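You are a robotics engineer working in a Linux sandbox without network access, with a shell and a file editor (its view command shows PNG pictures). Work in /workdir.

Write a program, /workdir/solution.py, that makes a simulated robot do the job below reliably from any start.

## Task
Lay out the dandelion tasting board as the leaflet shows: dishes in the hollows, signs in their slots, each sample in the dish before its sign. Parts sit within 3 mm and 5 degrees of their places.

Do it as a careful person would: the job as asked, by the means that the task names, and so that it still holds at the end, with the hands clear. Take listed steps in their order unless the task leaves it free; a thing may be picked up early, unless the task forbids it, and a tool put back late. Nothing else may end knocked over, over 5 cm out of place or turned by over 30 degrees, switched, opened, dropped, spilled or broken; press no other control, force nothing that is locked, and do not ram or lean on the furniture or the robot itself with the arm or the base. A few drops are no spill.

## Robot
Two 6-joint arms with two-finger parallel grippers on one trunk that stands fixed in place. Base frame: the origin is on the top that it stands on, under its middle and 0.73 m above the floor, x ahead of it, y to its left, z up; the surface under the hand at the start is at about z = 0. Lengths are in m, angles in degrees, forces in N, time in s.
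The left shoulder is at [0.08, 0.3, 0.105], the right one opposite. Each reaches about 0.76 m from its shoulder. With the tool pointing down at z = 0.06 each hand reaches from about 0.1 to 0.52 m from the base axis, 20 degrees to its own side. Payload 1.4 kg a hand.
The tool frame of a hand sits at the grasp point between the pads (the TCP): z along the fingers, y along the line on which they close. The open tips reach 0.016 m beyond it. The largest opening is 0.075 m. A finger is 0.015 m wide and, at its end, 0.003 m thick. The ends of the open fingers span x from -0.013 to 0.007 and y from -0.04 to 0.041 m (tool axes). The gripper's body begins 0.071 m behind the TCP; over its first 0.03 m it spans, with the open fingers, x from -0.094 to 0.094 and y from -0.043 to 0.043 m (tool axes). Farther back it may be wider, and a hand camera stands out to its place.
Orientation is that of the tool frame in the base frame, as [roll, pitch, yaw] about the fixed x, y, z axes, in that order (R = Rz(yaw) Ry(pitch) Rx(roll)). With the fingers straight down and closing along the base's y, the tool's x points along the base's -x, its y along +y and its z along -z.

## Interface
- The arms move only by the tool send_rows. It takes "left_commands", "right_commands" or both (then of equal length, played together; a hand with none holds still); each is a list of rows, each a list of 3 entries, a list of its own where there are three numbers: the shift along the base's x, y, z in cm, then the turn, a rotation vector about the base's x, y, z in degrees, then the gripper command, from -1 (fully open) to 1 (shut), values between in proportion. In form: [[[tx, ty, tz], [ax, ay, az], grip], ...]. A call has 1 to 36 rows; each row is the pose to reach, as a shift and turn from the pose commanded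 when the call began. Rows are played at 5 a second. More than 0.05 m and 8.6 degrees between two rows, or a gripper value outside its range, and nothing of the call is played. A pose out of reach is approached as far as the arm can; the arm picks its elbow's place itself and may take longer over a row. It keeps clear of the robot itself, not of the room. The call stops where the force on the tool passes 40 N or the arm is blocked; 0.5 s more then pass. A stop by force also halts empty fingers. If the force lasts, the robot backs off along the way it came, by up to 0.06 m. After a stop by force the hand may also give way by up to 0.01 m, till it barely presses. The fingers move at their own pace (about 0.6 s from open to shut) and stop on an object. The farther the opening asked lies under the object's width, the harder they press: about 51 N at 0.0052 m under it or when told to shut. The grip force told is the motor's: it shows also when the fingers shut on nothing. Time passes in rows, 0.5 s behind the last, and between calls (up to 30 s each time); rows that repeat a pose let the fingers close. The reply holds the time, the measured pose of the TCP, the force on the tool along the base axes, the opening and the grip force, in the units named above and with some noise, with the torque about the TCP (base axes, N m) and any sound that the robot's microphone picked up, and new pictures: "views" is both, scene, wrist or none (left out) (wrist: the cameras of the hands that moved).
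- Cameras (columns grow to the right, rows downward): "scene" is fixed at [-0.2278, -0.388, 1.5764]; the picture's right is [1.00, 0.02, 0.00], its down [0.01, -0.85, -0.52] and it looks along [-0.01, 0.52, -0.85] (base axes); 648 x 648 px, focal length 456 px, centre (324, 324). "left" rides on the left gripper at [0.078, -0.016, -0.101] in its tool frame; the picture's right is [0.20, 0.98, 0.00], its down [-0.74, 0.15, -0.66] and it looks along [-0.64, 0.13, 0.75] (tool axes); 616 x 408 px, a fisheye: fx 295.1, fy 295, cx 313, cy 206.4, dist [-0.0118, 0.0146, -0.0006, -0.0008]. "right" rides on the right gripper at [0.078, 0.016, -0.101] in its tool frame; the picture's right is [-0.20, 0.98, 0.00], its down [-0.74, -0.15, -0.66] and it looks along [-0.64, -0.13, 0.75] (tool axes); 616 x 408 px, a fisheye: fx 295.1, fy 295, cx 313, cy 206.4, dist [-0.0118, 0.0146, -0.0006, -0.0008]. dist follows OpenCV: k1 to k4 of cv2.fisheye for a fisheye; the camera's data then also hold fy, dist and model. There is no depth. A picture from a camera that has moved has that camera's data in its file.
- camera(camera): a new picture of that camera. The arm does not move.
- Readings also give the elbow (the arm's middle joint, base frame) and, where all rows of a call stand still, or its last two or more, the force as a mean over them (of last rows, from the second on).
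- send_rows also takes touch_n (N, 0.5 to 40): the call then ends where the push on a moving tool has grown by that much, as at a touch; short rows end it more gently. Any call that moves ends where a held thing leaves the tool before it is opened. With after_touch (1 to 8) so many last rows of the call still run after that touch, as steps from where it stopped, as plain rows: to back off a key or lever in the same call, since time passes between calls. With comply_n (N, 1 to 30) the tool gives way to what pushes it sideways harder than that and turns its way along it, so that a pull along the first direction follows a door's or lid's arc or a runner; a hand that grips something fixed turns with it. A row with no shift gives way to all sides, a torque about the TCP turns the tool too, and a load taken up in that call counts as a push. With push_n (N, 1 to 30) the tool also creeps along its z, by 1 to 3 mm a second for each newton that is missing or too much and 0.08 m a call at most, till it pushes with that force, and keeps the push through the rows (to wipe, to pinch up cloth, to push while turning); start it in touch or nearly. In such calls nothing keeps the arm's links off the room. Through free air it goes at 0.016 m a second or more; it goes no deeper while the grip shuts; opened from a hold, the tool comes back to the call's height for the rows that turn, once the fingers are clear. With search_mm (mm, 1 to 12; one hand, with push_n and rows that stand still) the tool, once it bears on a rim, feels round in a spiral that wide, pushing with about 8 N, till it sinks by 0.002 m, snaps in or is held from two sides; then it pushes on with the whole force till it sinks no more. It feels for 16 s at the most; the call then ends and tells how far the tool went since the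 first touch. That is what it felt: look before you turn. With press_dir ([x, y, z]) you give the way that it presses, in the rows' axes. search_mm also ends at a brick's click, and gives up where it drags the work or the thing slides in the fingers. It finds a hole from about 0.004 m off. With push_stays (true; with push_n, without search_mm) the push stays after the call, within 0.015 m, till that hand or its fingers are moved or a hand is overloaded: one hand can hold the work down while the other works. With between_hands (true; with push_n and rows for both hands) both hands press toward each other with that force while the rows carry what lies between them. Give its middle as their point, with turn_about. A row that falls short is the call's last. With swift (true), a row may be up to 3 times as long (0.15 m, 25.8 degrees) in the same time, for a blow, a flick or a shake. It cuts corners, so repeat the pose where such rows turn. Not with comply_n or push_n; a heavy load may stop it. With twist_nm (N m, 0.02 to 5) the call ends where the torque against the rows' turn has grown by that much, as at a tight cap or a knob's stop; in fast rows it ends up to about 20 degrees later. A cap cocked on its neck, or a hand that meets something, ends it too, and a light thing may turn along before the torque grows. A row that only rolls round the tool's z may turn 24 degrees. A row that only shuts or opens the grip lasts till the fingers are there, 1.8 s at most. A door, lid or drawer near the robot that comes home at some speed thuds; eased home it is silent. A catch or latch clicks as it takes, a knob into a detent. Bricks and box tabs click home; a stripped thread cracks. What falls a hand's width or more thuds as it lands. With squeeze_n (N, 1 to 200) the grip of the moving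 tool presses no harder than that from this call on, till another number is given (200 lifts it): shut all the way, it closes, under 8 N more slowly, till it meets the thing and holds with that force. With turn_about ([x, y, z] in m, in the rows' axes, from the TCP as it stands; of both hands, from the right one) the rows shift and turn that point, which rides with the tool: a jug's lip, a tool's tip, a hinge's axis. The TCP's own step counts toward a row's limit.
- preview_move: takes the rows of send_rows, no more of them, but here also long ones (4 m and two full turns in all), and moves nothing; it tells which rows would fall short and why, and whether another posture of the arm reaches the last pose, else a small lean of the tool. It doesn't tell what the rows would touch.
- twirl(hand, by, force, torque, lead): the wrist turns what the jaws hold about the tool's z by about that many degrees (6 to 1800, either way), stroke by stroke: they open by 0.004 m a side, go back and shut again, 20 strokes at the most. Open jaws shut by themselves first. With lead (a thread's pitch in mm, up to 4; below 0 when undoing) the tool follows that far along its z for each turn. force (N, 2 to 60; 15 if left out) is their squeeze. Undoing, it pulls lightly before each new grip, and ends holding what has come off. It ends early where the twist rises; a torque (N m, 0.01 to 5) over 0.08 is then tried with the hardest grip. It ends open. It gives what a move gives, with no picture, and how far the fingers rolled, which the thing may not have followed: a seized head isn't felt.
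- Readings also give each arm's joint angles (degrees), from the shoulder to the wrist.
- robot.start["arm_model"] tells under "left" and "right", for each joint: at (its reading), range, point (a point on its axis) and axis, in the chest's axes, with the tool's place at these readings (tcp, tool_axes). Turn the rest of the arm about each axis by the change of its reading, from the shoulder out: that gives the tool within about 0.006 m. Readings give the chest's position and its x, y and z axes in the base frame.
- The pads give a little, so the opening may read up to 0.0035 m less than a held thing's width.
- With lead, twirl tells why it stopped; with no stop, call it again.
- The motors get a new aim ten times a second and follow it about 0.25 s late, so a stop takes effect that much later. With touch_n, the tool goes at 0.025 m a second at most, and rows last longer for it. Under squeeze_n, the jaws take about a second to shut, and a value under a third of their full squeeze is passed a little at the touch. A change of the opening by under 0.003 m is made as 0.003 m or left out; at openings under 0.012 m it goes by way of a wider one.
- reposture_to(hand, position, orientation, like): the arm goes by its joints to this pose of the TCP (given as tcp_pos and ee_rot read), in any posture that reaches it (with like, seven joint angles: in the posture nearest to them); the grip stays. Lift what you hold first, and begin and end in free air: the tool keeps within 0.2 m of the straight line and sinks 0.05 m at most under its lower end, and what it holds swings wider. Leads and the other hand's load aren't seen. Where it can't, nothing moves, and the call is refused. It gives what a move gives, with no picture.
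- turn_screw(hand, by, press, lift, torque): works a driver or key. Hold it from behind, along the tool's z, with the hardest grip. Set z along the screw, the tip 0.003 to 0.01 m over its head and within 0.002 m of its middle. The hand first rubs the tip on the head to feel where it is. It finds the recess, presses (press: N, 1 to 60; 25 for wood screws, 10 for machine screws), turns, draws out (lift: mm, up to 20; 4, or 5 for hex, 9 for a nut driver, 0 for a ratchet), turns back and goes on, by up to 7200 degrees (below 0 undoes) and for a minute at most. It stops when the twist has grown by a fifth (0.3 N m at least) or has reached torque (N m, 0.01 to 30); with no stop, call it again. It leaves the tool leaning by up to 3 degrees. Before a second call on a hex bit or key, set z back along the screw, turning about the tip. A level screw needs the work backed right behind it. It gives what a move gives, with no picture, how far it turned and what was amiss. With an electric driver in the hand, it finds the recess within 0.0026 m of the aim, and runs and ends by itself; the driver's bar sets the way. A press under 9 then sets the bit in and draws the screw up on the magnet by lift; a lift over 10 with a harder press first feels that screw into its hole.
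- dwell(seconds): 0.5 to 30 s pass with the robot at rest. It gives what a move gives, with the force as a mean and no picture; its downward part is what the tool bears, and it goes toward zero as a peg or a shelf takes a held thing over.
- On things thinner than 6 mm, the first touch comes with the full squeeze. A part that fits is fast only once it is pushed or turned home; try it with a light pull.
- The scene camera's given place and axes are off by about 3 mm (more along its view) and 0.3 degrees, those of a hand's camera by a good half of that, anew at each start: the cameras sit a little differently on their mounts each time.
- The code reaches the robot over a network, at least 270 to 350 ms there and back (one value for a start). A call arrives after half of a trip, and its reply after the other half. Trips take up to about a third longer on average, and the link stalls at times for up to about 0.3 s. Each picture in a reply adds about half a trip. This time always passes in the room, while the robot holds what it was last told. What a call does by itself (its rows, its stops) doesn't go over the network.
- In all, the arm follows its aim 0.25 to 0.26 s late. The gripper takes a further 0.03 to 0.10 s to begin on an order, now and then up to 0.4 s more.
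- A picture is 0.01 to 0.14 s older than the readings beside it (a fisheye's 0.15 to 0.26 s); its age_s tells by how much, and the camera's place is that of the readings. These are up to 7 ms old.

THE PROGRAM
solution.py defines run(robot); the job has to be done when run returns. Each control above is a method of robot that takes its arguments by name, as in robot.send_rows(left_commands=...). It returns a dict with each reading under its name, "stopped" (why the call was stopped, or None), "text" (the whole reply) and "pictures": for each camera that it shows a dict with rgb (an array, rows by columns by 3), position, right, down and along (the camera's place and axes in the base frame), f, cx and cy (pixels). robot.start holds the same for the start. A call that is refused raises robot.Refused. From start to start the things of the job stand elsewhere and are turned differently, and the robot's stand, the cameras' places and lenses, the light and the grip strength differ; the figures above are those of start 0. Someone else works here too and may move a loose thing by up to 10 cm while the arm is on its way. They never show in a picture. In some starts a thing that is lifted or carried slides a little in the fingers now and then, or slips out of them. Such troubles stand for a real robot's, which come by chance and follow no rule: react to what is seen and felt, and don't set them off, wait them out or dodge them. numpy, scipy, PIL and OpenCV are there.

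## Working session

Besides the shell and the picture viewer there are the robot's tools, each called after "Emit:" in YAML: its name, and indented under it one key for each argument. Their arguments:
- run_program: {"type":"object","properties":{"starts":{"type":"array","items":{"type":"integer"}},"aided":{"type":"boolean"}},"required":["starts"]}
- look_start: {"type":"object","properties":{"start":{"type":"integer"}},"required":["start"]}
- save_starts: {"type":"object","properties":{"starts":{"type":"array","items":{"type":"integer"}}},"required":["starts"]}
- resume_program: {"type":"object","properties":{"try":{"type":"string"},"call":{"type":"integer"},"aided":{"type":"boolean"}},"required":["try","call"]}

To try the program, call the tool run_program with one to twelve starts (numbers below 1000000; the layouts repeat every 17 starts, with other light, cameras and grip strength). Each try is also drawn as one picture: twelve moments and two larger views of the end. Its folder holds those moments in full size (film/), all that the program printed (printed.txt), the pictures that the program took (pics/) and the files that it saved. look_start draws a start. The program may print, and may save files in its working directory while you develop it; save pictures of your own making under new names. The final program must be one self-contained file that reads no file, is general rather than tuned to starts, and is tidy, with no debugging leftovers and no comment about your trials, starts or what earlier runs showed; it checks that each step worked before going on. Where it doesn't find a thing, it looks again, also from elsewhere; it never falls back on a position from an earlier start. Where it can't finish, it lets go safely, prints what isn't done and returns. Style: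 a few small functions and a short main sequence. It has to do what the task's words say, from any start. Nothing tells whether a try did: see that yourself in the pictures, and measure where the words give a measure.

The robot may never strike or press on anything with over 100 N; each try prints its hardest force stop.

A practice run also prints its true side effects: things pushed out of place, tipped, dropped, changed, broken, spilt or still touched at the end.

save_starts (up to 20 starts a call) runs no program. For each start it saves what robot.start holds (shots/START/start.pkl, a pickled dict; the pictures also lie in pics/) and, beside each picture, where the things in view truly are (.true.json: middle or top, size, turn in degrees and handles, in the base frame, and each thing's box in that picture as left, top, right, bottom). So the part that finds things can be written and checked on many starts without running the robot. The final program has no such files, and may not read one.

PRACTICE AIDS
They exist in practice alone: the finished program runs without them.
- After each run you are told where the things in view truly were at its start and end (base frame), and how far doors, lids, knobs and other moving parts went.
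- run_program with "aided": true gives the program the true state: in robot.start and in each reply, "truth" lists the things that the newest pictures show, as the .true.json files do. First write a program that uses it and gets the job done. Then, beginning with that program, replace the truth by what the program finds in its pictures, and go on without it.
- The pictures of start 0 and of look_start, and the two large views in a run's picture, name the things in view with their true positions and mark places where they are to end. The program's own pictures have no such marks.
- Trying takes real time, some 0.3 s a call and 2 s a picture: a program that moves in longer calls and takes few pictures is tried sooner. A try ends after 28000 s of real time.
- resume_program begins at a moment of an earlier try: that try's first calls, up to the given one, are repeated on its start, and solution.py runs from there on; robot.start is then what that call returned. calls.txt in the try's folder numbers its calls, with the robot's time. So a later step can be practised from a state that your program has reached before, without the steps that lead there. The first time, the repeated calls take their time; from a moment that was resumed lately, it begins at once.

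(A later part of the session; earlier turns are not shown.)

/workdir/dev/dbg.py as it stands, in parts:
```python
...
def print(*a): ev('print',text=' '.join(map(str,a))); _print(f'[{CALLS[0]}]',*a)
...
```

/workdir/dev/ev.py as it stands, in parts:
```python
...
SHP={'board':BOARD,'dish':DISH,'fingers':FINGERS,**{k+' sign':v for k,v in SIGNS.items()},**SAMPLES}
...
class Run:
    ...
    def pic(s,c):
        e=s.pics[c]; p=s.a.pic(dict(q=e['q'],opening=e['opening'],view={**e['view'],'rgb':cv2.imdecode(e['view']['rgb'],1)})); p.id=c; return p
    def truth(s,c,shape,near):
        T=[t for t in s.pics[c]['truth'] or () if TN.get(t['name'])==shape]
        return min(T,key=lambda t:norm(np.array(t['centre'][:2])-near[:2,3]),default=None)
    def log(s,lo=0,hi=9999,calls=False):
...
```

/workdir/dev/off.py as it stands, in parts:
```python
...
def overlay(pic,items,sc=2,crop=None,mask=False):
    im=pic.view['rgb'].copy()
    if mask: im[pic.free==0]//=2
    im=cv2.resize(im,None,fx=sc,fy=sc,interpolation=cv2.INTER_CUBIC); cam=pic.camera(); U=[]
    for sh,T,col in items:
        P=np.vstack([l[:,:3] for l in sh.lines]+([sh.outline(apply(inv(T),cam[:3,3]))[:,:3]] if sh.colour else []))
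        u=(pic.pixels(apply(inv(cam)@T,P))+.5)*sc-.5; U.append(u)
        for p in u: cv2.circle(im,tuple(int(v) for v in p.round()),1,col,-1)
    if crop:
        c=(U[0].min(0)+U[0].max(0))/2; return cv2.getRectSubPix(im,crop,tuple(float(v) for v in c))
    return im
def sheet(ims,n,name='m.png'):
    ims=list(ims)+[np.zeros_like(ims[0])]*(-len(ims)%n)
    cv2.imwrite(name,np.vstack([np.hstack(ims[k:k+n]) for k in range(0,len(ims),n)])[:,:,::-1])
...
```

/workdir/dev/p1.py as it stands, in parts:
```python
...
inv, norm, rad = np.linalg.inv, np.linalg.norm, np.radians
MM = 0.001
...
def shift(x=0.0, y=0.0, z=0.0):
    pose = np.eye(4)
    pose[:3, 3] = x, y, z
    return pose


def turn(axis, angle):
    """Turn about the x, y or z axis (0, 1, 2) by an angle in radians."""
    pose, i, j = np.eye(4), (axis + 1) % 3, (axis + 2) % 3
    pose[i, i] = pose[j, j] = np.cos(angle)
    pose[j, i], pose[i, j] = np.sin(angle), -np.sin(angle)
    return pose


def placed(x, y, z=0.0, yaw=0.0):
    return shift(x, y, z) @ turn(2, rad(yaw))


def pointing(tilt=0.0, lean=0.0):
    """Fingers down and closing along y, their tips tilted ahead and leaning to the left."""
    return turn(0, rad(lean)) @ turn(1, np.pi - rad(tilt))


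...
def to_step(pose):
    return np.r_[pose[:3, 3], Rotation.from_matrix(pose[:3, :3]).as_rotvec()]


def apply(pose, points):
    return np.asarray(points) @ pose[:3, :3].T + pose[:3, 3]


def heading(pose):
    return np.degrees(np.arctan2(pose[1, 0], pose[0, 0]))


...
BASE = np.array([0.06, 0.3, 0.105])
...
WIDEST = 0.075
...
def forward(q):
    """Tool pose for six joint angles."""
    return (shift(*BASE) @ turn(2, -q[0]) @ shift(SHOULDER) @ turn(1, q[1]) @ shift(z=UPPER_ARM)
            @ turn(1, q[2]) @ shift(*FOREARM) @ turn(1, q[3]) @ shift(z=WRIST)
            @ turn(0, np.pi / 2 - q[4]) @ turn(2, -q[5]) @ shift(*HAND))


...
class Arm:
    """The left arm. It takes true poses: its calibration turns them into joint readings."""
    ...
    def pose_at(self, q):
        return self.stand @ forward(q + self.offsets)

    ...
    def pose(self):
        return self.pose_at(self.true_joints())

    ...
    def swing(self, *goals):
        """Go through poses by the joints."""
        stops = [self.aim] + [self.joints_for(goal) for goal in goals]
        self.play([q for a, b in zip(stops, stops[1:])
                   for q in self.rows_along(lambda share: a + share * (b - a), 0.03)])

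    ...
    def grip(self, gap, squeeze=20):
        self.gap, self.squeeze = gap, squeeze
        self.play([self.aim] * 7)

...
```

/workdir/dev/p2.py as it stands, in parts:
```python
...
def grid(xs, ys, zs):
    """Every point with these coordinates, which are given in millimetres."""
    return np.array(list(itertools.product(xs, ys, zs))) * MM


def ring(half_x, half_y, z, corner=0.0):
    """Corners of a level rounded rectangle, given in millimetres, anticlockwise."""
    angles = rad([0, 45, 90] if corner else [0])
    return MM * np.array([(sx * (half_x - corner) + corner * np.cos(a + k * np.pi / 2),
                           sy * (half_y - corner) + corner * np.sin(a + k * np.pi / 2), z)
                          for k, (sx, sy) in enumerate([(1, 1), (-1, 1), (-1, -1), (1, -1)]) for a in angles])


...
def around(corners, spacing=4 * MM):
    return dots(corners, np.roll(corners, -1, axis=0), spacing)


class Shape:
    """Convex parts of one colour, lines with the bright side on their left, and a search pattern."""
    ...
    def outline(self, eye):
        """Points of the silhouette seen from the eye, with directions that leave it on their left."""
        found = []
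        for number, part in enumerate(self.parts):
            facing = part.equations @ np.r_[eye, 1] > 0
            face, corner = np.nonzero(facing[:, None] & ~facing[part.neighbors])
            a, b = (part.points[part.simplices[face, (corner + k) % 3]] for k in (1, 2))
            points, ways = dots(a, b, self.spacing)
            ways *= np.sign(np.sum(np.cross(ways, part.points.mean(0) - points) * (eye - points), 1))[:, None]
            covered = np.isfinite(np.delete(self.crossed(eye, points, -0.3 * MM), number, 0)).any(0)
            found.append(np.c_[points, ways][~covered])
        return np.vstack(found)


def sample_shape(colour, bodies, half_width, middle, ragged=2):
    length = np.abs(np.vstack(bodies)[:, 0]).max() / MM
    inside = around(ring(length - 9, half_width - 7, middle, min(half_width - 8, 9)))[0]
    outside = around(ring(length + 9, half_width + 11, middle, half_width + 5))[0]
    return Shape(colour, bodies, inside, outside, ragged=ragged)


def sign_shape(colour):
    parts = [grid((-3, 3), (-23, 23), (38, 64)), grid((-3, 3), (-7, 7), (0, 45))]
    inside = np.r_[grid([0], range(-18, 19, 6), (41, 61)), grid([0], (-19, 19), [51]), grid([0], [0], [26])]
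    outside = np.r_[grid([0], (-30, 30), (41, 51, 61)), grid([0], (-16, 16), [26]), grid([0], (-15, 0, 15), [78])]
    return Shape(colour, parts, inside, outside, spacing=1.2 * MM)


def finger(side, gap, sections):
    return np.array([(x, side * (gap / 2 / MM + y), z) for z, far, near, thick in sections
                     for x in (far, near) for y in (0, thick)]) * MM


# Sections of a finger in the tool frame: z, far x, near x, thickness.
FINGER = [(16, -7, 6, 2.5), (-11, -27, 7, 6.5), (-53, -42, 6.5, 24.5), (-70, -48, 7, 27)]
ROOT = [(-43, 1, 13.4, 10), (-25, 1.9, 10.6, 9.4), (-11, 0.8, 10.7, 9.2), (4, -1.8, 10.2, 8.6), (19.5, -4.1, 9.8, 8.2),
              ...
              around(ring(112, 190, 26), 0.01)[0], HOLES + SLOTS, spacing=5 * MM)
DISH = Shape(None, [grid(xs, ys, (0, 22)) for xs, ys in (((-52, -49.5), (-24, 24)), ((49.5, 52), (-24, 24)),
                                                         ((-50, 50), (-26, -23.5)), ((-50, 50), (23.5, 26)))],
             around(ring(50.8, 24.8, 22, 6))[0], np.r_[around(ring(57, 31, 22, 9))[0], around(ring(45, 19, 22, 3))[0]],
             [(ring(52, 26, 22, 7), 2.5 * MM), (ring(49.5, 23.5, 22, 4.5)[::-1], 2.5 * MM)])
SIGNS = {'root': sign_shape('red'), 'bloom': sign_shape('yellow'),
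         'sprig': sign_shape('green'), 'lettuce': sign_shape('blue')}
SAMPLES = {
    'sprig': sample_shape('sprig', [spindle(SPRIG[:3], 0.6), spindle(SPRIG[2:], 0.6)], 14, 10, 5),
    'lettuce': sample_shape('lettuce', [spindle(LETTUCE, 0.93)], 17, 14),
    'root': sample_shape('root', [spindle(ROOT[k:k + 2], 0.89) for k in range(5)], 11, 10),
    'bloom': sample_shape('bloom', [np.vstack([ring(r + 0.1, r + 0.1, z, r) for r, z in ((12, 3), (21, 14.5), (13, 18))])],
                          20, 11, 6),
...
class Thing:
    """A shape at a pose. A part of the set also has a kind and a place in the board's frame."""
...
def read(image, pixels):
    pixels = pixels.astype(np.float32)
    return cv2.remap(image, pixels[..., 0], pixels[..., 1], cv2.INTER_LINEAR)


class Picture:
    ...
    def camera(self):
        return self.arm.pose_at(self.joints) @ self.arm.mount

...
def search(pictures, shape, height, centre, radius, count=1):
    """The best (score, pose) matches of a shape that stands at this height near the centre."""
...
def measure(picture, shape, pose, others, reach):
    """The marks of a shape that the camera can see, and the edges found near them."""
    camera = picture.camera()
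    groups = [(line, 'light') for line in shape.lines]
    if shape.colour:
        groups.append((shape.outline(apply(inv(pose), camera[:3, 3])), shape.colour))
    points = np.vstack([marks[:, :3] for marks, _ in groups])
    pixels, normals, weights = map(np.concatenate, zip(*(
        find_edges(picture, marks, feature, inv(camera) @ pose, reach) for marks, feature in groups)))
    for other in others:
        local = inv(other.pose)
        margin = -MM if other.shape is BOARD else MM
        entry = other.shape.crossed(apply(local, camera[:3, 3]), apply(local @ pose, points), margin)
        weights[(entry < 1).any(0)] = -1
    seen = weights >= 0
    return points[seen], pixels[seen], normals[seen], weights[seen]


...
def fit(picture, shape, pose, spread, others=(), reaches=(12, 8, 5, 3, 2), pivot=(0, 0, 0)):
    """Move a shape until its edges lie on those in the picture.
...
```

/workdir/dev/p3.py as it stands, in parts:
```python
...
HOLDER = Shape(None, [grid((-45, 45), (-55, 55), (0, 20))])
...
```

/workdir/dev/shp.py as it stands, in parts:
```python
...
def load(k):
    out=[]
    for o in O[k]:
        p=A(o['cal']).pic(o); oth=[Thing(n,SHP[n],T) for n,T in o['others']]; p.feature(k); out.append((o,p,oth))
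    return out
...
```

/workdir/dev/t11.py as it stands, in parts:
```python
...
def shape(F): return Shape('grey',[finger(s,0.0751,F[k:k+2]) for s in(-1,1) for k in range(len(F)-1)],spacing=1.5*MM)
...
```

```bash
cd /workdir/dev; cat > t19.py <<'E'
exec(open('ev.py').read().split("if __name__")[0])
for n in sys.argv[1:]:
    R=Run(n); F=[e for e in R.ev if e['kind']=='fit']; G=[e['call'] for e in R.ev if e['kind']=='call' and e['who'][-3:-1]==['let_go','grip'] and 'put' in e['who']]
    for g in G:
        h=[e for e in F if e['who']=='refit_held' and e['call']<g][-2:]; b=[e for e in F if e['who']=='sight_board' and e['call']==h[0]['call']]
        if h[0]['shape'] in SAMPLES: continue
        if not b: print(n[4:],g,h[0]['shape'],'staged'); continue
        def E(e):
            t=R.truth(e['pic'],e['shape'],e['pose']); return np.r_[(apply(e['pose'],(0,0,SHP[e['shape']].high[2]/2))-t['centre'])*1000,t['tilt'],t['foot_top_z'][0]*1000] if t else np.full(5,np.nan)
        P=R.a.pose_at(R.pics[h[0]['pic']]['q'])
        print(n[4:],g,h[0]['shape'][:8],'tilt %.0f'%np.degrees(np.arccos(-P[2,2])),'s%.2f'%h[0]['support'],'rel',(E(h[0])-E(b[0]))[:3].round(1),'brd',E(b[0])[:3].round(1),'true tilt',E(h[0])[3],'end z',E(h[1])[4],'tilt',E(h[1])[3],'est z %.1f'%(h[1]['pose'][2,3]*1000))
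E
python3 t19.py 011_start0 011_start1 011_start3 011_start15
```

```text
start0 86 dish tilt 2 s0.66 rel [ 2.5  1.5 -2.3] brd [-1.5  0.7  0.7] true tilt 2.0 end z 20.0 tilt 2.0 est z 20.1
start0 140 dish tilt 2 s0.64 rel [ 1.5  0.9 -2.5] brd [-0.7  0.5  0.5] true tilt 1.0 end z 22.0 tilt 1.0 est z 21.0
start0 204 dish tilt 20 s0.68 rel [ 2.   1.6 -2.4] brd [3.7 1.3 0.2] true tilt 2.0 end z 22.0 tilt 1.0 est z 21.3
start0 311 dish tilt 17 s0.69 rel [ 0.9  1.1 -3. ] brd [2.8 2.  0.4] true tilt 3.0 end z 22.0 tilt 1.0 est z 21.2
start0 369 lettuce  tilt 16 s0.93 rel [-1.7 -0.2  0.3] brd [0.7 0.8 0.4] true tilt 1.0 end z 10.0 tilt 1.0 est z 10.7
start0 431 root sig tilt 15 s0.94 rel [-0.3  0.7  1.5] brd [0.8 0.4 0.2] true tilt 2.0 end z 10.0 tilt 2.0 est z 11.7
start0 495 bloom si tilt 26 s0.97 rel [-0.3  0.5  0.2] brd [1.7 0.2 0.7] true tilt 3.0 end z 10.0 tilt 3.0 est z 10.9
start0 561 sprig si tilt 17 s0.94 rel [-1.3 -0.8  0.5] brd [0.5 1.  0.5] true tilt 1.0 end z 10.0 tilt 1.0 est z 10.2
start1 88 dish tilt 2 s0.64 rel [ 2.   1.2 -1.6] brd [-0.8  0.5  0.2] true tilt 2.0 end z 20.0 tilt 2.0 est z 20.1
start1 156 dish tilt 1 s0.72 rel [ 1.7  1.5 -2.5] brd [-0.3 -0.1  0.7] true tilt 1.0 end z 21.0 tilt 1.0 est z 20.4
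start1 230 dish tilt 3 s0.72 rel [ 2.   1.8 -2. ] brd [-0.5  0.7  0.5] true tilt 2.0 end z 20.0 tilt 2.0 est z 20.0
start1 300 dish staged
start1 368 dish tilt 2 s0.72 rel [ 0.7  1.4 -1.4] brd [0.4 1.6 0.2] true tilt 2.0 end z 20.0 tilt 2.0 est z 20.7
start1 434 root sig tilt 16 s0.98 rel [-0.9 -0.3  0.3] brd [1.4 0.3 0.9] true tilt 1.0 end z 10.0 tilt 2.0 est z 10.4
start1 495 lettuce  tilt 16 s0.90 rel [-0.4 -0.1  1.8] brd [0.7 1.3 0.8] true tilt 2.0 end z 10.0 tilt 3.0 est z 11.3
start1 561 sprig si tilt 16 s0.97 rel [ 0.6 -0.5  0.1] brd [1.1 1.3 0.6] true tilt 2.0 end z 10.0 tilt 1.0 est z 10.5
start1 631 bloom si tilt 15 s0.93 rel [-1.6 -0.5  1.4] brd [1.4 0.5 0.9] true tilt 2.0 end z 10.0 tilt 1.0 est z 11.0
start3 89 dish tilt 2 s0.66 rel [ 1.2  1.4 -2.5] brd [-0.7  0.2  0.3] true tilt 2.0 end z 21.0 tilt 2.0 est z 20.3
start3 163 dish tilt 2 s0.68 rel [ 1.5  1.4 -2.5] brd [-0.7  0.2  0.6] true tilt 2.0 end z 21.0 tilt 2.0 est z 20.5
start3 223 dish tilt 2 s0.69 rel [ 2.3  0.8 -3.2] brd [-0.4  1.5  0.4] true tilt 2.0 end z 22.0 tilt 2.0 est z 20.9
start3 285 dish tilt 19 s0.62 rel [ 4.1  1.4 -2.2] brd [1.2 2.4 0.6] true tilt 2.0 end z 20.0 tilt 3.0 est z 21.1
start3 339 dish tilt 3 s0.68 rel [ 0.4  1.3 -1.8] brd [ 0.9  1.7 -0.5] true tilt 2.0 end z 20.0 tilt 3.0 est z 20.2
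start3 407 lettuce  tilt 14 s0.96 rel [-0.3 -0.   0.9] brd [0.3 1.6 0.2] true tilt 2.0 end z 10.0 tilt 1.0 est z 10.2
start3 451 root sig tilt 16 s0.92 rel [-2.6  0.1  1. ] brd [ 1.6 -0.8  0. ] true tilt 2.0 end z 10.0 tilt 2.0 est z 9.9
start3 507 bloom si tilt 15 s0.96 rel [-2.2  0.1  2. ] brd [1.2 0.8 0. ] true tilt 2.0 end z 10.0 tilt 2.0 est z 10.8
start3 563 sprig si tilt 17 s0.97 rel [-1.6 -0.5  1.1] brd [1.  1.4 0.4] true tilt 2.0 end z 10.0 tilt 1.0 est z 10.7
start15 83 dish tilt 4 s0.68 rel [ 1.8  0.4 -1.9] brd [-3.2 -0.1  1. ] true tilt 2.0 end z 22.0 tilt 2.0 est z 21.4
start15 141 dish tilt 2 s0.69 rel [ 1.7  0.8 -2.4] brd [-2.5  0.5  0.8] true tilt 2.0 end z 22.0 tilt 2.0 est z 22.3
start15 201 dish tilt 2 s0.63 rel [-3.6  1.3 -1.7] brd [-0.8  0.9  0.4] true tilt 6.0 end z 20.0 tilt 2.0 est z 21.5
start15 261 dish tilt 19 s0.61 rel [ 4.9  1.  -1.1] brd [0.4 1.4 0.5] true tilt 1.0 end z 20.0 tilt 3.0 est z 21.2
start15 325 dish tilt 2 s0.60 rel [-4.5  0.4 -0.6] brd [0.  0.9 0.2] true tilt 6.0 end z 20.0 tilt 2.0 est z 21.2
start15 401 dish staged
start15 449 dish tilt 2 s0.68 rel [ 1.1  0.4 -2.4] brd [-2.5  1.7  0.6] true tilt 2.0 end z 20.0 tilt 2.0 est z 20.0
start15 519 lettuce  tilt 16 s0.99 rel [-0.1 -0.5  0.5] brd [-0.8  0.8  0.6] true tilt 2.0 end z 10.0 tilt 1.0 est z 10.5
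start15 573 root sig tilt 16 s0.97 rel [-0.7  0.4 -1.2] brd [-0.1 -0.3  0.4] true tilt 1.0 end z 10.0 tilt 3.0 est z 9.3
start15 635 bloom si tilt 22 s0.95 rel [-1.3  0.2  1.8] brd [0.4 0.  0.6] true tilt 2.0 end z 10.0 tilt 2.0 est z 11.9
start15 703 sprig si tilt 16 s0.96 rel [-2.1 -1.5  2.1] brd [-0.6  0.9  0.8] true tilt 2.0 end z 9.0 tilt 3.0 est z 11.8
```

```bash
cd /workdir/dev; python3 - <<'E'
exec(open('ev.py').read().split("if __name__")[0])
ims=[]
for n,k in (('011_start3',0),('011_start15',3)):
    R=Run(n); F=[e for e in R.ev if e['kind']=='fit' and e['shape']=='dish']; P=[e for e in F if e['who']=='pick']; H=[e for e in F if e['who']=='refit_held']
    for e in (P[2+3*k],H[3+6*k]):
        p=R.pic(e['pic']); im=overlay(p,[(DISH,e['pose'],(255,0,255))],3); im=im[100:820,600:1350].copy(); ims.append(im)
sheet(ims,2)
E
```

```text
(no output)
```

View /workdir/dev/m.png

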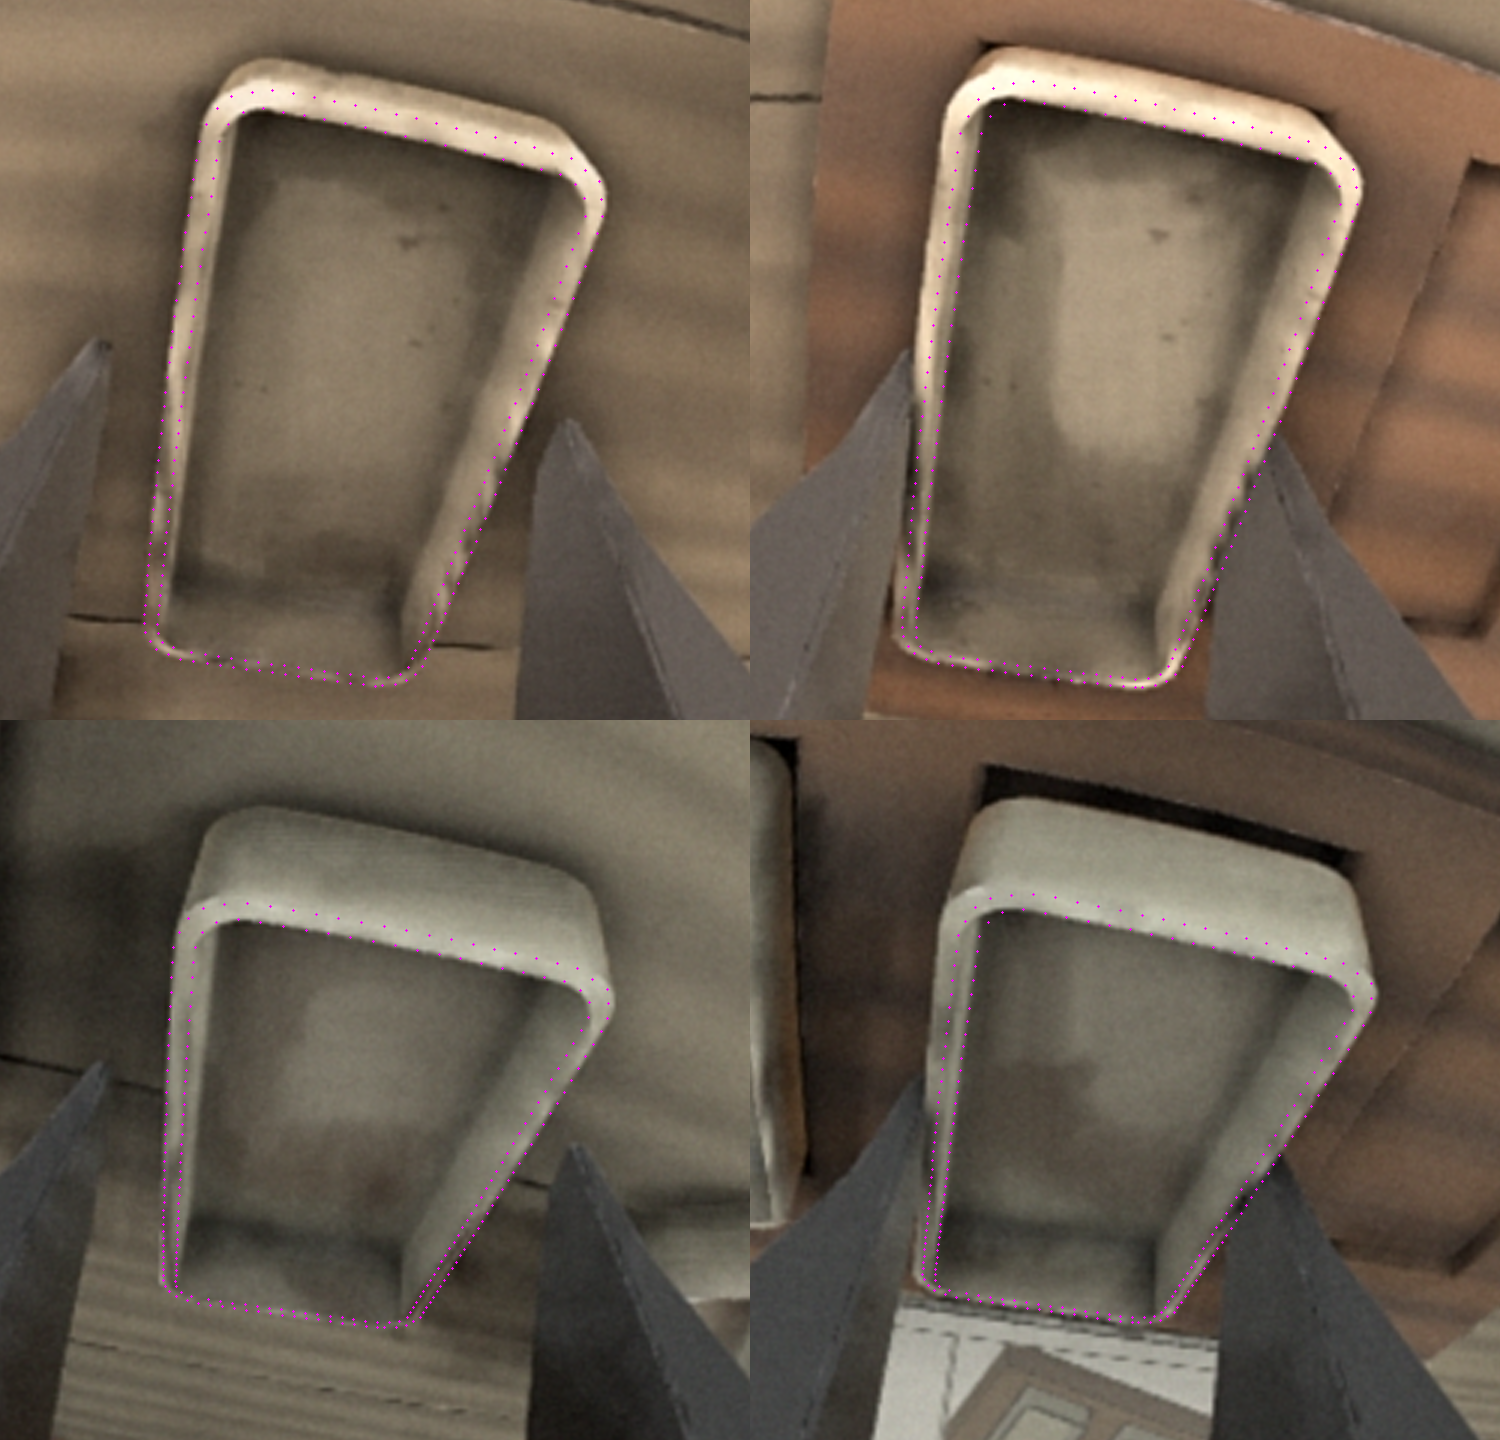

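```bash
cd /workdir/dev; python3 - <<'E'
def sub(f,a,b):
    s=open(f).read(); assert a in s,(f,a); open(f,'w').write(s.replace(a,b))
sub('p2.py','''        return np.vstack(found)

''','''        return np.vstack(found)

    def marks(self, eye):
        """Groups of edge marks as seen from the eye, each with the feature that rises across them."""
        return [(line, 'light') for line in self.lines] + [(self.outline(eye), self.colour)]


class Dish(Shape):
    """Four bright walls, told by their silhouette and by the rim where it hides the floor."""

    def __init__(self):
        walls = [grid((a, b), (-24, 24), (0, 22)) for a, b in ((-52, -48), (48, 52))]
        walls += [grid((-50, 50), (a, b), (0, 22)) for a, b in ((-26, -22), (22, 26))]
        super().__init__(None, walls, around(ring(50.8, 24.8, 22, 6))[0],
                         np.r_[around(ring(57, 31, 22, 9))[0], around(ring(45, 19, 22, 3))[0]],
                         [(ring(49.5, 23.5, 22, 4.5)[::-1], 2 * MM)])
        self.body = Shape(None, [np.r_[ring(52, 26, 0, 7), ring(52, 26, 22, 7)]])

    def marks(self, eye):
        rim = self.lines[0]
        hiding = np.cross(rim[:, 3:], eye - rim[:, :3])[:, 2] > 0
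        return [(self.body.outline(eye), 'light')] + [(rim[hiding], 'light')] * int(hiding.any())

''')
s=open('p2.py').read(); i=s.index('DISH = Shape'); j=s.index('SIGNS = {'); open('p2.py','w').write(s[:i]+'DISH = Dish()\n'+s[j:])
sub('p2.py','''    groups = [(line, 'light') for line in shape.lines]
    if shape.colour:
        groups.append((shape.outline(apply(inv(pose), camera[:3, 3])), shape.colour))
''','''    groups = shape.marks(apply(inv(pose), camera[:3, 3]))
''')
sub('off.py',"P=np.vstack([l[:,:3] for l in sh.lines]+([sh.outline(apply(inv(T),cam[:3,3]))[:,:3]] if sh.colour else []))","P=np.vstack([m[:,:3] for m,_ in sh.marks(apply(inv(T),cam[:3,3]))])")
E
cat > t20.py <<'E'
exec(open('ev.py').read().split("if __name__")[0])
def oth(e): return [Thing(n,SHP.get(n,HOLDER),T) for n,T in e['others']]
data=[]
for n in ('011_start0','011_start1','011_start3','011_start15'):
    R=Run(n); F=[e for e in R.ev if e['kind']=='fit']
    for e in F:
        if e['shape']!='dish' or e['support']<.5: continue
        t=R.truth(e['pic'],'dish',e['pose'])
        if not t or norm(e['pose'][:2,3]-t['centre'][:2])>.02: continue
        off=np.zeros(3); tag=e['who']+('far' if e['pic']<30 else ''); b=[x for x in F if x['who']=='sight_board' and x['pic']==e['pic']]
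        if b: off=apply(b[0]['pose'],(0,0,.013))-R.truth(e['pic'],'board',e['pose'])['centre']
        elif tag=='refit_held': tag='held_other'
        data.append((tag,R.pic(e['pic']),e,t,off))
def test(label):
    E=collections.defaultdict(list)
    for tag,p,e,t,off in data:
        held='held' in tag; f=fit(p,DISH,e['pose'],(4,4,4,2,5,2) if held else (6,6,1,1,1,6),oth(e),pivot=(0,0,.011))
        E[tag].append(np.r_[(apply(f.pose,(0,0,.011))-t['centre']-off)*1000,(heading(f.pose)-t['yaw'])%180-90,np.degrees(np.arccos(f.pose[2,2]))-t['tilt'],f.support,e['support']])
    for k,v in E.items(): print(label,k,len(v),np.median(v,0),np.std(v,0)[:6],'min s %.2f'%np.min(v,0)[5])
test('new')
E
python3 t20.py
```

```text
new <genexpr>far 76 [-0.81  2.07 -0.12  0.04  0.26  0.96  0.93] [2.01 2.15 0.42 0.54 0.2  0.1 ] min s 0.60
new <genexpr> 40 [-1.33  1.02  0.29 -0.19  0.57  1.    0.94] [1.59 1.39 0.68 0.49 0.44 0.04] min s 0.79
new pick 64 [-1.39  1.75  1.5   0.02  0.6   0.98  0.79] [2.27 1.43 0.95 0.42 0.44 0.1 ] min s 0.59
new held_other 50 [-0.77  1.35  1.09  0.13  0.36  0.86  0.66] [2.79 3.72 1.41 0.91 0.71 0.13] min s 0.48
new refit_held 76 [ 0.56 -0.17  0.69  0.05  0.13  0.98  0.65] [1.09 0.75 1.08 0.58 0.73 0.13] min s 0.62
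```

```bash
cd /workdir/dev; python3 - <<'E'
exec(open('ev.py').read().split("if __name__")[0])
R=Run('011_start3')
for e in R.ev:
    if e['kind']=='call' and (1052<=e['call'] or 1021<e['call']<1027): r=e['reply']; print(e['call'],e['who'][-3:-1],r['left_tcp_pos'],r['left_ee_rot'],r['left_joint angles'],r['left_wrist_force'],r['stopped'])
print(r['text'][:600])
for e in R.ev:
    if e['kind']=='reach' and e['call']>1000: print(e['call'],e['miss']*1000,e['goal'][:3,3]*1000)
R=Run('011_start1'); R.log(1190,1255)
E
```

```text
1022 ['let_go', 'grip'] [0.2006, 0.2261, 0.0178] [-177.4, -2.7, -89.5] [9.6, -29.2, 0.0, 151.4, 54.7, 87.8, 100.3] [-3.0, 3.1, 27.3] None
1023 ['let_go', 'slide'] [0.1978, 0.2358, 0.0254] [-177.7, 0.7, -89.0] [9.6, -30.4, 0.0, 149.5, 58.8, 91.1, 100.6] [-0.3, 0.4, -0.5] None
1024 ['let_go', 'slide'] [0.1939, 0.2467, 0.0402] [-178.0, 4.4, -88.3] [10.0, -32.0, 0.0, 146.2, 64.8, 94.7, 101.5] [-0.1, 0.7, -1.0] None
1025 ['travel', 'swing'] [0.1828, 0.2478, 0.0901] [-180.0, 6.9, 155.6] [23.1, -28.0, 0.0, 132.7, 68.4, 89.8, -1.2] [0.4, -0.3, 0.3] None
1026 ['find', 'look'] [0.1828, 0.2478, 0.0901] [-180.0, 6.9, 155.6] [23.1, -28.0, 0.0, 132.7, 68.4, 89.8, -1.2] [0.0, -0.3, -0.3] None
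1052 ['_r', 'reach'] [0.2037, 0.2255, 0.0178] [-177.5, -2.0, -89.8] [10.3, -28.0, 0.0, 150.7, 54.6, 88.5, 100.7] [-0.7, 5.2, 22.8] None
1053 ['reach', 'slide'] [0.2035, 0.2255, 0.0179] [-177.3, -1.7, -89.7] [10.8, -28.3, 0.0, 150.8, 54.6, 88.9, 101.1] [-1.1, 6.1, 24.6] None
1054 ['_r', 'reach'] [0.2035, 0.2256, 0.0179] [-177.2, -1.5, -89.9] [11.0, -28.5, 0.0, 150.8, 54.6, 89.1, 101.1] [-0.9, 3.8, 23.6] None
1055 ['pick', 'grip'] [0.1983, 0.2256, 0.0173] [-178.3, -1.7, -90.0] [10.9, -28.4, 0.0, 150.9, 55.5, 88.7, 100.9] [-4.3, 5.3, 25.8] None
1056 ['let_go', 'grip'] [0.2, 0.2257, 0.0176] [-177.9, -2.0, -90.0] [10.5, -28.4, 0.0, 150.9, 55.1, 88.5, 100.5] [-1.4, 4.9, 25.4] None
1057 ['let_go', 'slide'] [0.1916, 0.2315, 0.0264] [-179.5, -0.2, -89.6] [10.5, -30.0, 0.0, 149.2, 60.2, 89.9, 100.9] [0.0, -0.3, -0.2] None
1058 ['let_go', 'slide'] [0.191, 0.2338, 0.0313] [-179.6, 0.4, -89.5] [10.2, -30.5, 0.0, 148.1, 62.0, 90.5, 100.7] [0.2, 0.3, 0.4] stopped in row 2 (left hand): the arm was blocked (arm near the robot's body); the commanded pose is now the measured one
t: 2342.1
left_tcp_pos: [0.191, 0.2338, 0.0313]
left_ee_rot: [-179.6, 0.4, -89.5]
left_wrist_force: [0.2, 0.3, 0.4]
left_wrist_torque: [0.0, 0.05, -0.02]
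left_opening: 0.0749
left_grip_force: 0.0
left_joint angles: [10.2, -30.5, 0.0, 148.1, 62.0, 90.5, 100.7]
left_elbow: [-0.0519, 0.3201, 0.3331]
right_tcp_pos: [0.3962, -0.2982, 0.1254]
right_ee_rot: [-179.8, -0.8, -179.6]
right_wrist_force: [-0.1, -0.3, -0.3]
right_wrist_torque: [-0.01, 0.01, 0.04]
right_opening: 0.0749
right_grip_force: 0.1
right_joint angles: [0.4, 25.1, 0.0, 73.8, 81.8, 90.2, 0.0]
right_elbow: [0.1918, -0.299, 0.344]
left 
1002 [ 0.35 -0.72  0.8 ] [203.4  227.36  49.79]
1011 [ 0.37 -1.08  2.84] [203.28 228.4   16.19]
1020 [-0.41 -1.86  2.04] [203.19 230.8   15.21]
1036 [-0.05  0.92 -0.55] [203.01 227.57  49.2 ]
1045 [ 0.91 -0.81  3.13] [204.03 229.42  16.27]
1054 [ 0.75 -1.    1.82] [203.2  229.91  15.57]
1192   reach 4 [ 0.07  0.7  -0.55] goal [268.58 207.15  50.48] tilt 0
1193   fit pick root s0.88 n114 moved [-1.1 -0.3 -0.7 -0.   0.   0.1] err [-0.03 -3.71 -1.08] -0.7 tilt 0/0.2
1199   reach 6 [-0.29 -0.34  0.82] goal [269.18 206.14  17.78] tilt 0
1200   fit pick root s0.77 n103 moved [-1.5  0.1 -0.1  0.   0.3 -0.2] err [ 0.3  -5.14 -1.22] -0.9 tilt 0/0.1
1208   reach 8 [-0.09  0.97  1.1 ] goal [269.51 204.77  17.62] tilt 0
1209    call 7 lay/pick/grip [266.2 193.9  17.5] F [-1.9, 0.4, 3.9] op 0.0197 4.8 
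1212   fit refit_held root s0.93 n78 moved [-0.7  0.5 -0.6  0.1  2.2  3. ] err [ 1.12 -5.49 -1.57] -0.8 tilt 1/3.0
1215   fit refit_held root s0.86 n72 moved [ 0.   0.  -0.3 -0.1  0.2 -0. ] err [-2.49 -4.54 -1.91] -1.8 tilt 1/1.3
1223   reach 8 [-0.39  0.45 -0.22] goal [273.99 242.64  54.21] tilt 2
1224   fit refit_held root s0.88 n74 moved [-0.3 -0.2 -0.4  0.   0.8 -0.2] err [-1.7  -4.09 -2.46] -1.0 tilt 2/0.8
1232   reach 8 [ 0.16 -0.8  -0.39] goal [273.81 242.73  46.71] tilt 3
1233   fit refit_held root s0.90 n76 moved [-0.4 -0.  -0.3 -0.  -0.1  0. ] err [-1.49 -4.51 -2.58] -2.0 tilt 3/0.1
1241   reach 8 [-0.92  0.28 -0.57] goal [274.02 243.16  46.04] tilt 3
1242   fit refit_held root s0.94 n79 moved [-0.2 -0.1 -0.3 -0.   0.3 -0.1] err [-2.4  -5.16 -2.72] -1.9 tilt 3/0.4
1250   reach 8 [-0.26  0.86  1.39] goal [273.99 243.26  23.37] tilt 3
1251   fit refit_held root s0.89 n74 moved [ 0.1 -0.   0.4 -0.2 -0.7  0. ] err [-1.64 -4.44 -3.06] -1.7 tilt 3/0.8
1252    call 7 put/let_go/grip [272.2 232.6  26. ] F [-0.3, -0.2, 0.9] op 0.0248 0.1 
```

```bash
cd /workdir/dev; python3 - <<'E'
import cv2,glob,numpy as np
f=sorted(glob.glob('/workdir/runs/011_start3/pics/*scene.png'),key=lambda s:int(s.split('/')[-1].split('_')[0]))[-1]
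a=cv2.imread(f)[250:520,320:590]; b=cv2.imread('/workdir/runs/011_start3/film/'+sorted(__import__('os').listdir('/workdir/runs/011_start3/film'))[0])[250:520,320:590]
cv2.imwrite('m.png',cv2.resize(np.hstack([a,b]),None,fx=2.4,fy=2.4,interpolation=cv2.INTER_CUBIC))
E
```

```text
Traceback (most recent call last):
  File "<stdin>", line 4, in <module>
ValueError: all the input array dimensions except for the concatenation axis must match exactly, but along dimension 0, the array at index 0 has size 270 and the array at index 1 has size 150
```

View /workdir/dev/m.png

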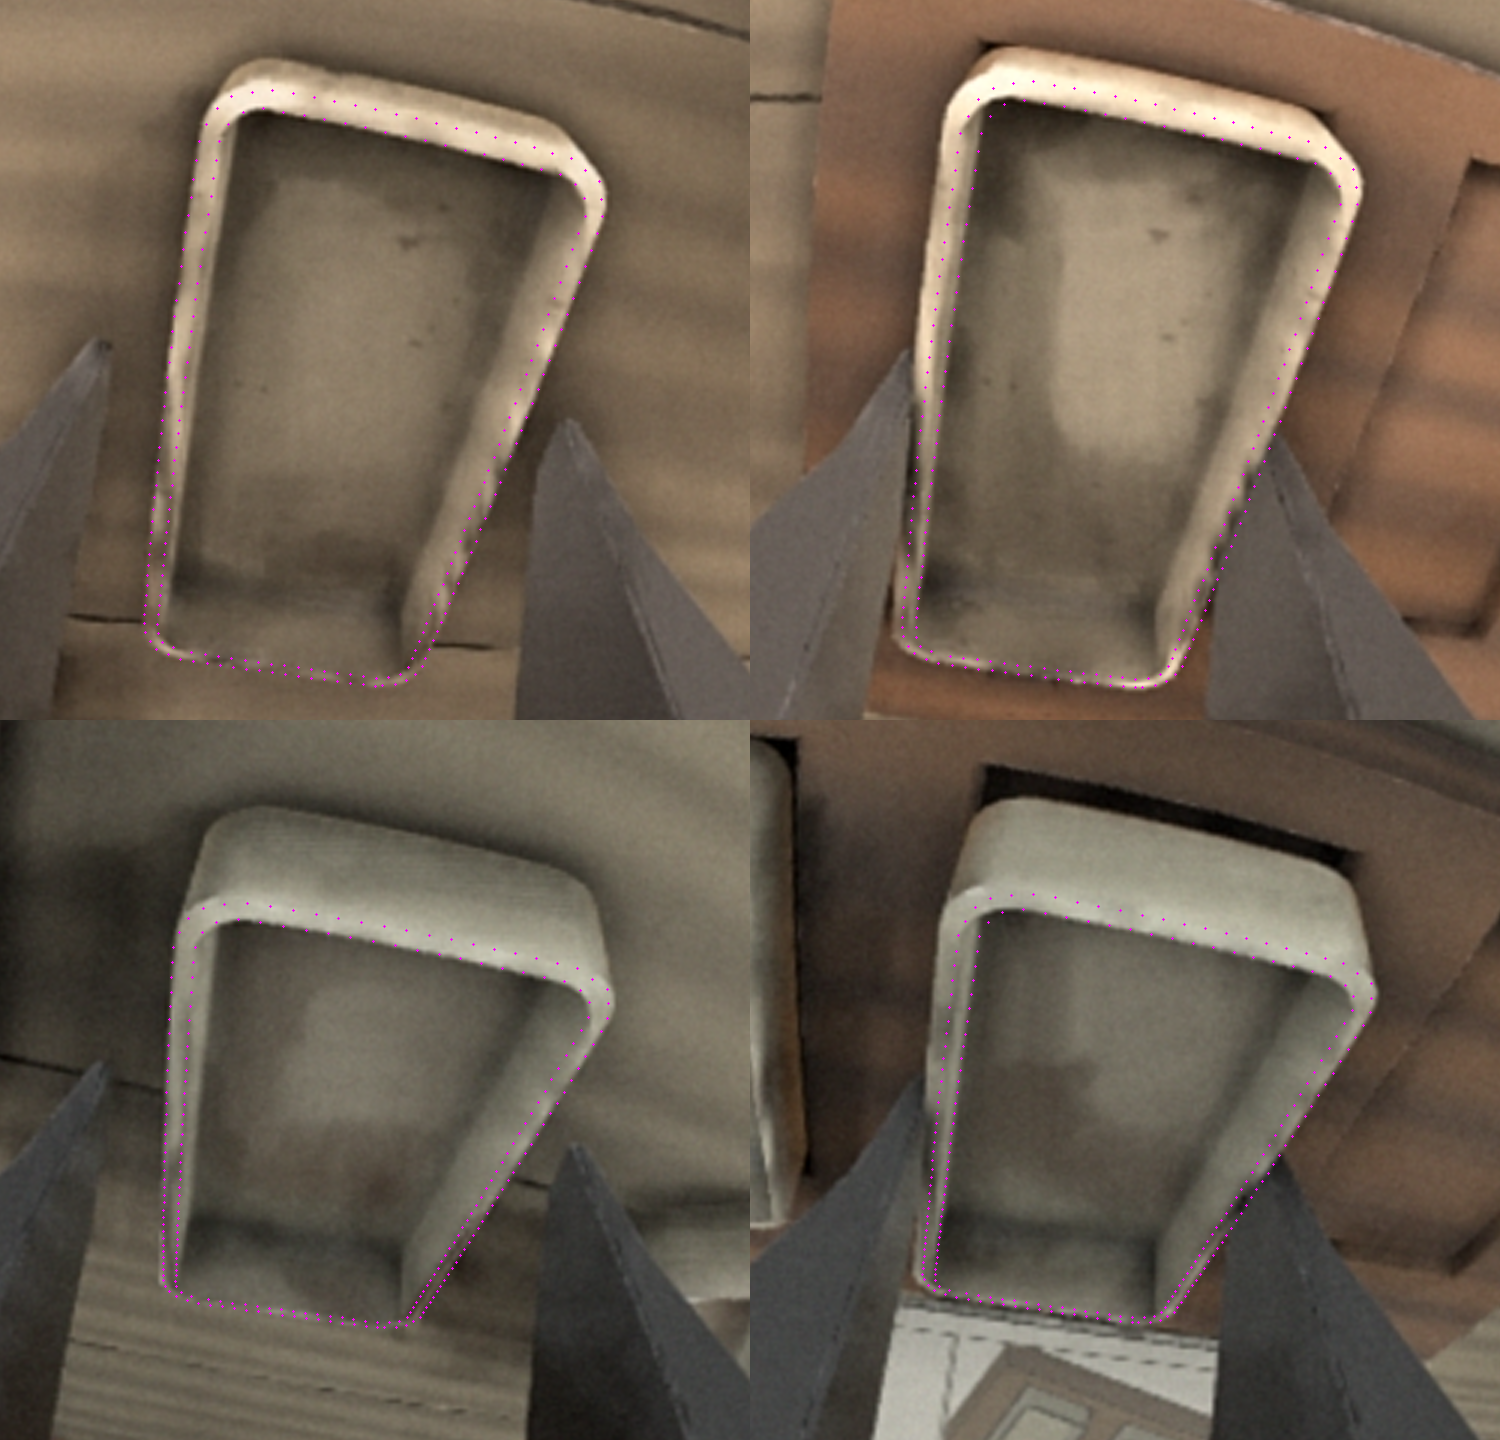

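```bash
cd /workdir/dev; cat p1.py > ../solution.py; cat >> ../solution.py <<'E'

import pickle,re
def run(robot):
    arm=Arm(robot); out=[]
    def P(a,r,z,roll,tilt): return placed(*BASE[:2],0,a)@shift(r,0,z)@turn(2,rad(roll))@pointing(tilt)
    arm.swing(P(0,.26,.12,0,0))
    for gap in (.035,.075):
        arm.grip(gap); o=forward(arm.aim)
        for a,z,roll,tilt in [(0,z,ro,0) for z in (.02,.05,.09) for ro in (0,30,60,90,105,-30,-60,-90,-105)]+[(a,.02,ro,0) for a in (-60,45) for ro in (0,60,90,-60,-90)]+[(0,.02,0,-10),(0,.02,0,10),(0,.13,0,0),(0,.16,0,0)]:
            rs=np.arange(.24,.069,-.005); poses=[P(a,r,z,roll,tilt) for r in rs]
            rows=[[(100*(p-o)[:3,3]).tolist(),np.degrees(to_step(p@inv(o))[3:]).tolist(),1-2*gap/WIDEST] for p in poses]
            try: t=robot.preview_move(left_commands=rows)['text']
            except robot.Refused as e: t='REF '+str(e)
            out.append((gap,a,z,roll,tilt,t))
    pickle.dump(out,open('prev.pkl','wb')); print(out[0][-1][:500])
E
```

```text
(no output)
```

Emit:
run_program:
  starts: [3]
  aided: true

```text
start 3: the program ran to its end; ended at 38 s after 85 calls; force stops 0; side effects: none; picture: runs/012_start3/film.png
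truly, at the start (base frame, m): tasting board middle [0.362, 0.366, 0.013], turned -94.0 degrees; tasting dish middle [0.232, 0.602, 0.011], turned -96.0 degrees; lettuce sign middle [0.383, 0.054, 0.038], turned -74.0 degrees; lettuce heart middle [0.261, 0.032, 0.014], turned -35.0 degrees; tasting dish middle [0.17, 0.705, 0.011], turned -58.0 degrees; leaf sign middle [0.42, 0.127, 0.038], turned -74.0 degrees; dandelion leaf sprig middle [0.177, 0.386, 0.01], turned -57.0 degrees; tasting dish middle [0.395, 0.599, 0.011], turned -90.0 degrees; flower sign middle [0.436, 0.069, 0.038], turned -74.0 degrees; dandelion bloom middle [0.134, 0.165, 0.009], turned -86.0 degrees; tasting dish middle [0.432, 0.681, 0.011], turned -80.0 degrees; root sign middle [0.366, 0.111, 0.038], turned -74.0 degrees; root stick middle [0.201, 0.227, 0.01], turned 82.0 degrees; mill hopper middle [0.402, -0.205, 0.023], turned -90.0 degrees; tasting leaflet middle [0.578, 0.371, 0.133], turned -91.0 degrees; grounds drawer middle [0.248, -0.196, 0.024], turned -86.0 degrees
truly, at the end (base frame, m): tasting board middle [0.362, 0.366, 0.013], turned -94.0 degrees; tasting dish middle [0.232, 0.602, 0.011], turned -96.0 degrees; lettuce sign middle [0.383, 0.054, 0.038], turned -74.0 degrees; lettuce heart middle [0.261, 0.032, 0.014], turned -35.0 degrees; tasting dish middle [0.17, 0.705, 0.011], turned -58.0 degrees; leaf sign middle [0.42, 0.127, 0.038], turned -74.0 degrees; dandelion leaf sprig middle [0.177, 0.386, 0.01], turned -57.0 degrees; tasting dish middle [0.395, 0.599, 0.011], turned -90.0 degrees; flower sign middle [0.436, 0.069, 0.038], turned -74.0 degrees; dandelion bloom middle [0.134, 0.165, 0.009], turned -86.0 degrees; tasting dish middle [0.432, 0.681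, 0.011], turned -80.0 degrees; root sign middle [0.366, 0.111, 0.038], turned -74.0 degrees; root stick middle [0.201, 0.227, 0.01], turned 82.0 degrees; mill hopper middle [0.402, -0.205, 0.023], turned -90.0 degrees; grounds drawer middle [0.248, -0.196, 0.024], turned -86.0 degrees; burr spindle middle [0.397, -0.505, 0.073], turned -90.0 degrees
left hand would fall short: row 18, 19, 20, 21, 22, 23, 24, 25, 26, 27, 28, 29, 30, 31, 32, 33, 34, 35 (row 18: the arm would meet the robot's body; short by 0.008 m and 0.0 degrees; no clear posture reaches the last pose from here)
```

```bash
cd /workdir/dev; python3 - <<'E'
import pickle,re
for gap,a,z,roll,tilt,t in pickle.load(open('/workdir/runs/012_start3/prev.pkl','rb')):
    m=re.search(r'\(row (\d+): (.*?); short by ([\d.]+)',t)
    print(f"g{gap*1000:.0f} a{a} z{z*1000:.0f} ro{roll} t{tilt}:",(f"{240-5*(int(m[1])-1)+float(m[3])*1000:.0f}"+('' if 'meet the robot' in m[2] else ' '+m[2][:40])) if m else t[:50],end=' | ')
E
```

```text
g35 a0 z20 ro0 t0: 163 | g35 a0 z20 ro30 t0: 103 | g35 a0 z20 ro60 t0: 105 | g35 a0 z20 ro90 t0: 111 | g35 a0 z20 ro105 t0: 116 | g35 a0 z20 ro-30 t0: 155 | g35 a0 z20 ro-60 t0: 103 | g35 a0 z20 ro-90 t0: 107 | g35 a0 z20 ro-105 t0: 114 | g35 a0 z50 ro0 t0: 152 | g35 a0 z50 ro30 t0: 85 | g35 a0 z50 ro60 t0: 106 | g35 a0 z50 ro90 t0: 111 | g35 a0 z50 ro105 t0: 116 | g35 a0 z50 ro-30 t0: 146 | g35 a0 z50 ro-60 t0: 107 | g35 a0 z50 ro-90 t0: 109 | g35 a0 z50 ro-105 t0: 116 | g35 a0 z90 ro0 t0: 112 | g35 a0 z90 ro30 t0: 84 | g35 a0 z90 ro60 t0: 94 | g35 a0 z90 ro90 t0: 98 | g35 a0 z90 ro105 t0: 102 | g35 a0 z90 ro-30 t0: 100 | g35 a0 z90 ro-60 t0: 93 | g35 a0 z90 ro-90 t0: 96 | g35 a0 z90 ro-105 t0: 101 | g35 a-60 z20 ro0 t0: 163 | g35 a-60 z20 ro60 t0: 105 | g35 a-60 z20 ro90 t0: 130 | g35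 a-60 z20 ro-60 t0: 132 | g35 a-60 z20 ro-90 t0: 140 | g35 a45 z20 ro0 t0: 163 | g35 a45 z20 ro60 t0: 109 | g35 a45 z20 ro90 t0: 127 | g35 a45 z20 ro-60 t0: 104 | g35 a45 z20 ro-90 t0: 107 | g35 a0 z20 ro0 t-10: 144 | g35 a0 z20 ro0 t10: 186 | g35 a0 z130 ro0 t0: every row is in reach | g35 a0 z160 ro0 t0: 124 joint 4 at its end (1 is at the shoulder | g75 a0 z20 ro0 t0: 163 | g75 a0 z20 ro30 t0: 103 | g75 a0 z20 ro60 t0: 118 | g75 a0 z20 ro90 t0: 130 | g75 a0 z20 ro105 t0: 136 | g75 a0 z20 ro-30 t0: 155 | g75 a0 z20 ro-60 t0: 118 | g75 a0 z20 ro-90 t0: 127 | g75 a0 z20 ro-105 t0: 135 | g75 a0 z50 ro0 t0: 152 | g75 a0 z50 ro30 t0: 84 | g75 a0 z50 ro60 t0: 120 | g75 a0 z50 ro90 t0: 131 | g75 a0 z50 ro105 t0: 136 | g75 a0 z50 ro-30 t0: 146 | g75 a0 z50 ro-60 t0: 121 | g75 a0 z50 ro-90 t0: 130 | g75 a0 z50 ro-105 t0: 136 | g75 a0 z90 ro0 t0: 112 | g75 a0 z90 ro30 t0: 85 | g75 a0 z90 ro60 t0: 110 | g75 a0 z90 ro90 t0: 116 | g75 a0 z90 ro105 t0: 122 | g75 a0 z90 ro-30 t0: 100 | g75 a0 z90 ro-60 t0: 110 | g75 a0 z90 ro-90 t0: 114 | g75 a0 z90 ro-105 t0: 122 | g75 a-60 z20 ro0 t0: 163 | g75 a-60 z20 ro60 t0: 118 | g75 a-60 z20 ro90 t0: 150 | g75 a-60 z20 ro-60 t0: 154 | g75 a-60 z20 ro-90 t0: 159 | g75 a45 z20 ro0 t0: 163 | g75 a45 z20 ro60 t0: 133 | g75 a45 z20 ro90 t0: 146 | g75 a45 z20 ro-60 t0: 118 | g75 a45 z20 ro-90 t0: 128 | g75 a0 z20 ro0 t-10: 144 | g75 a0 z20 ro0 t10: 186 | g75 a0 z130 ro0 t0: every row is in reach | g75 a0 z160 ro0 t0: 124 joint 4 at its end (1 is at the shoulder | 
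```

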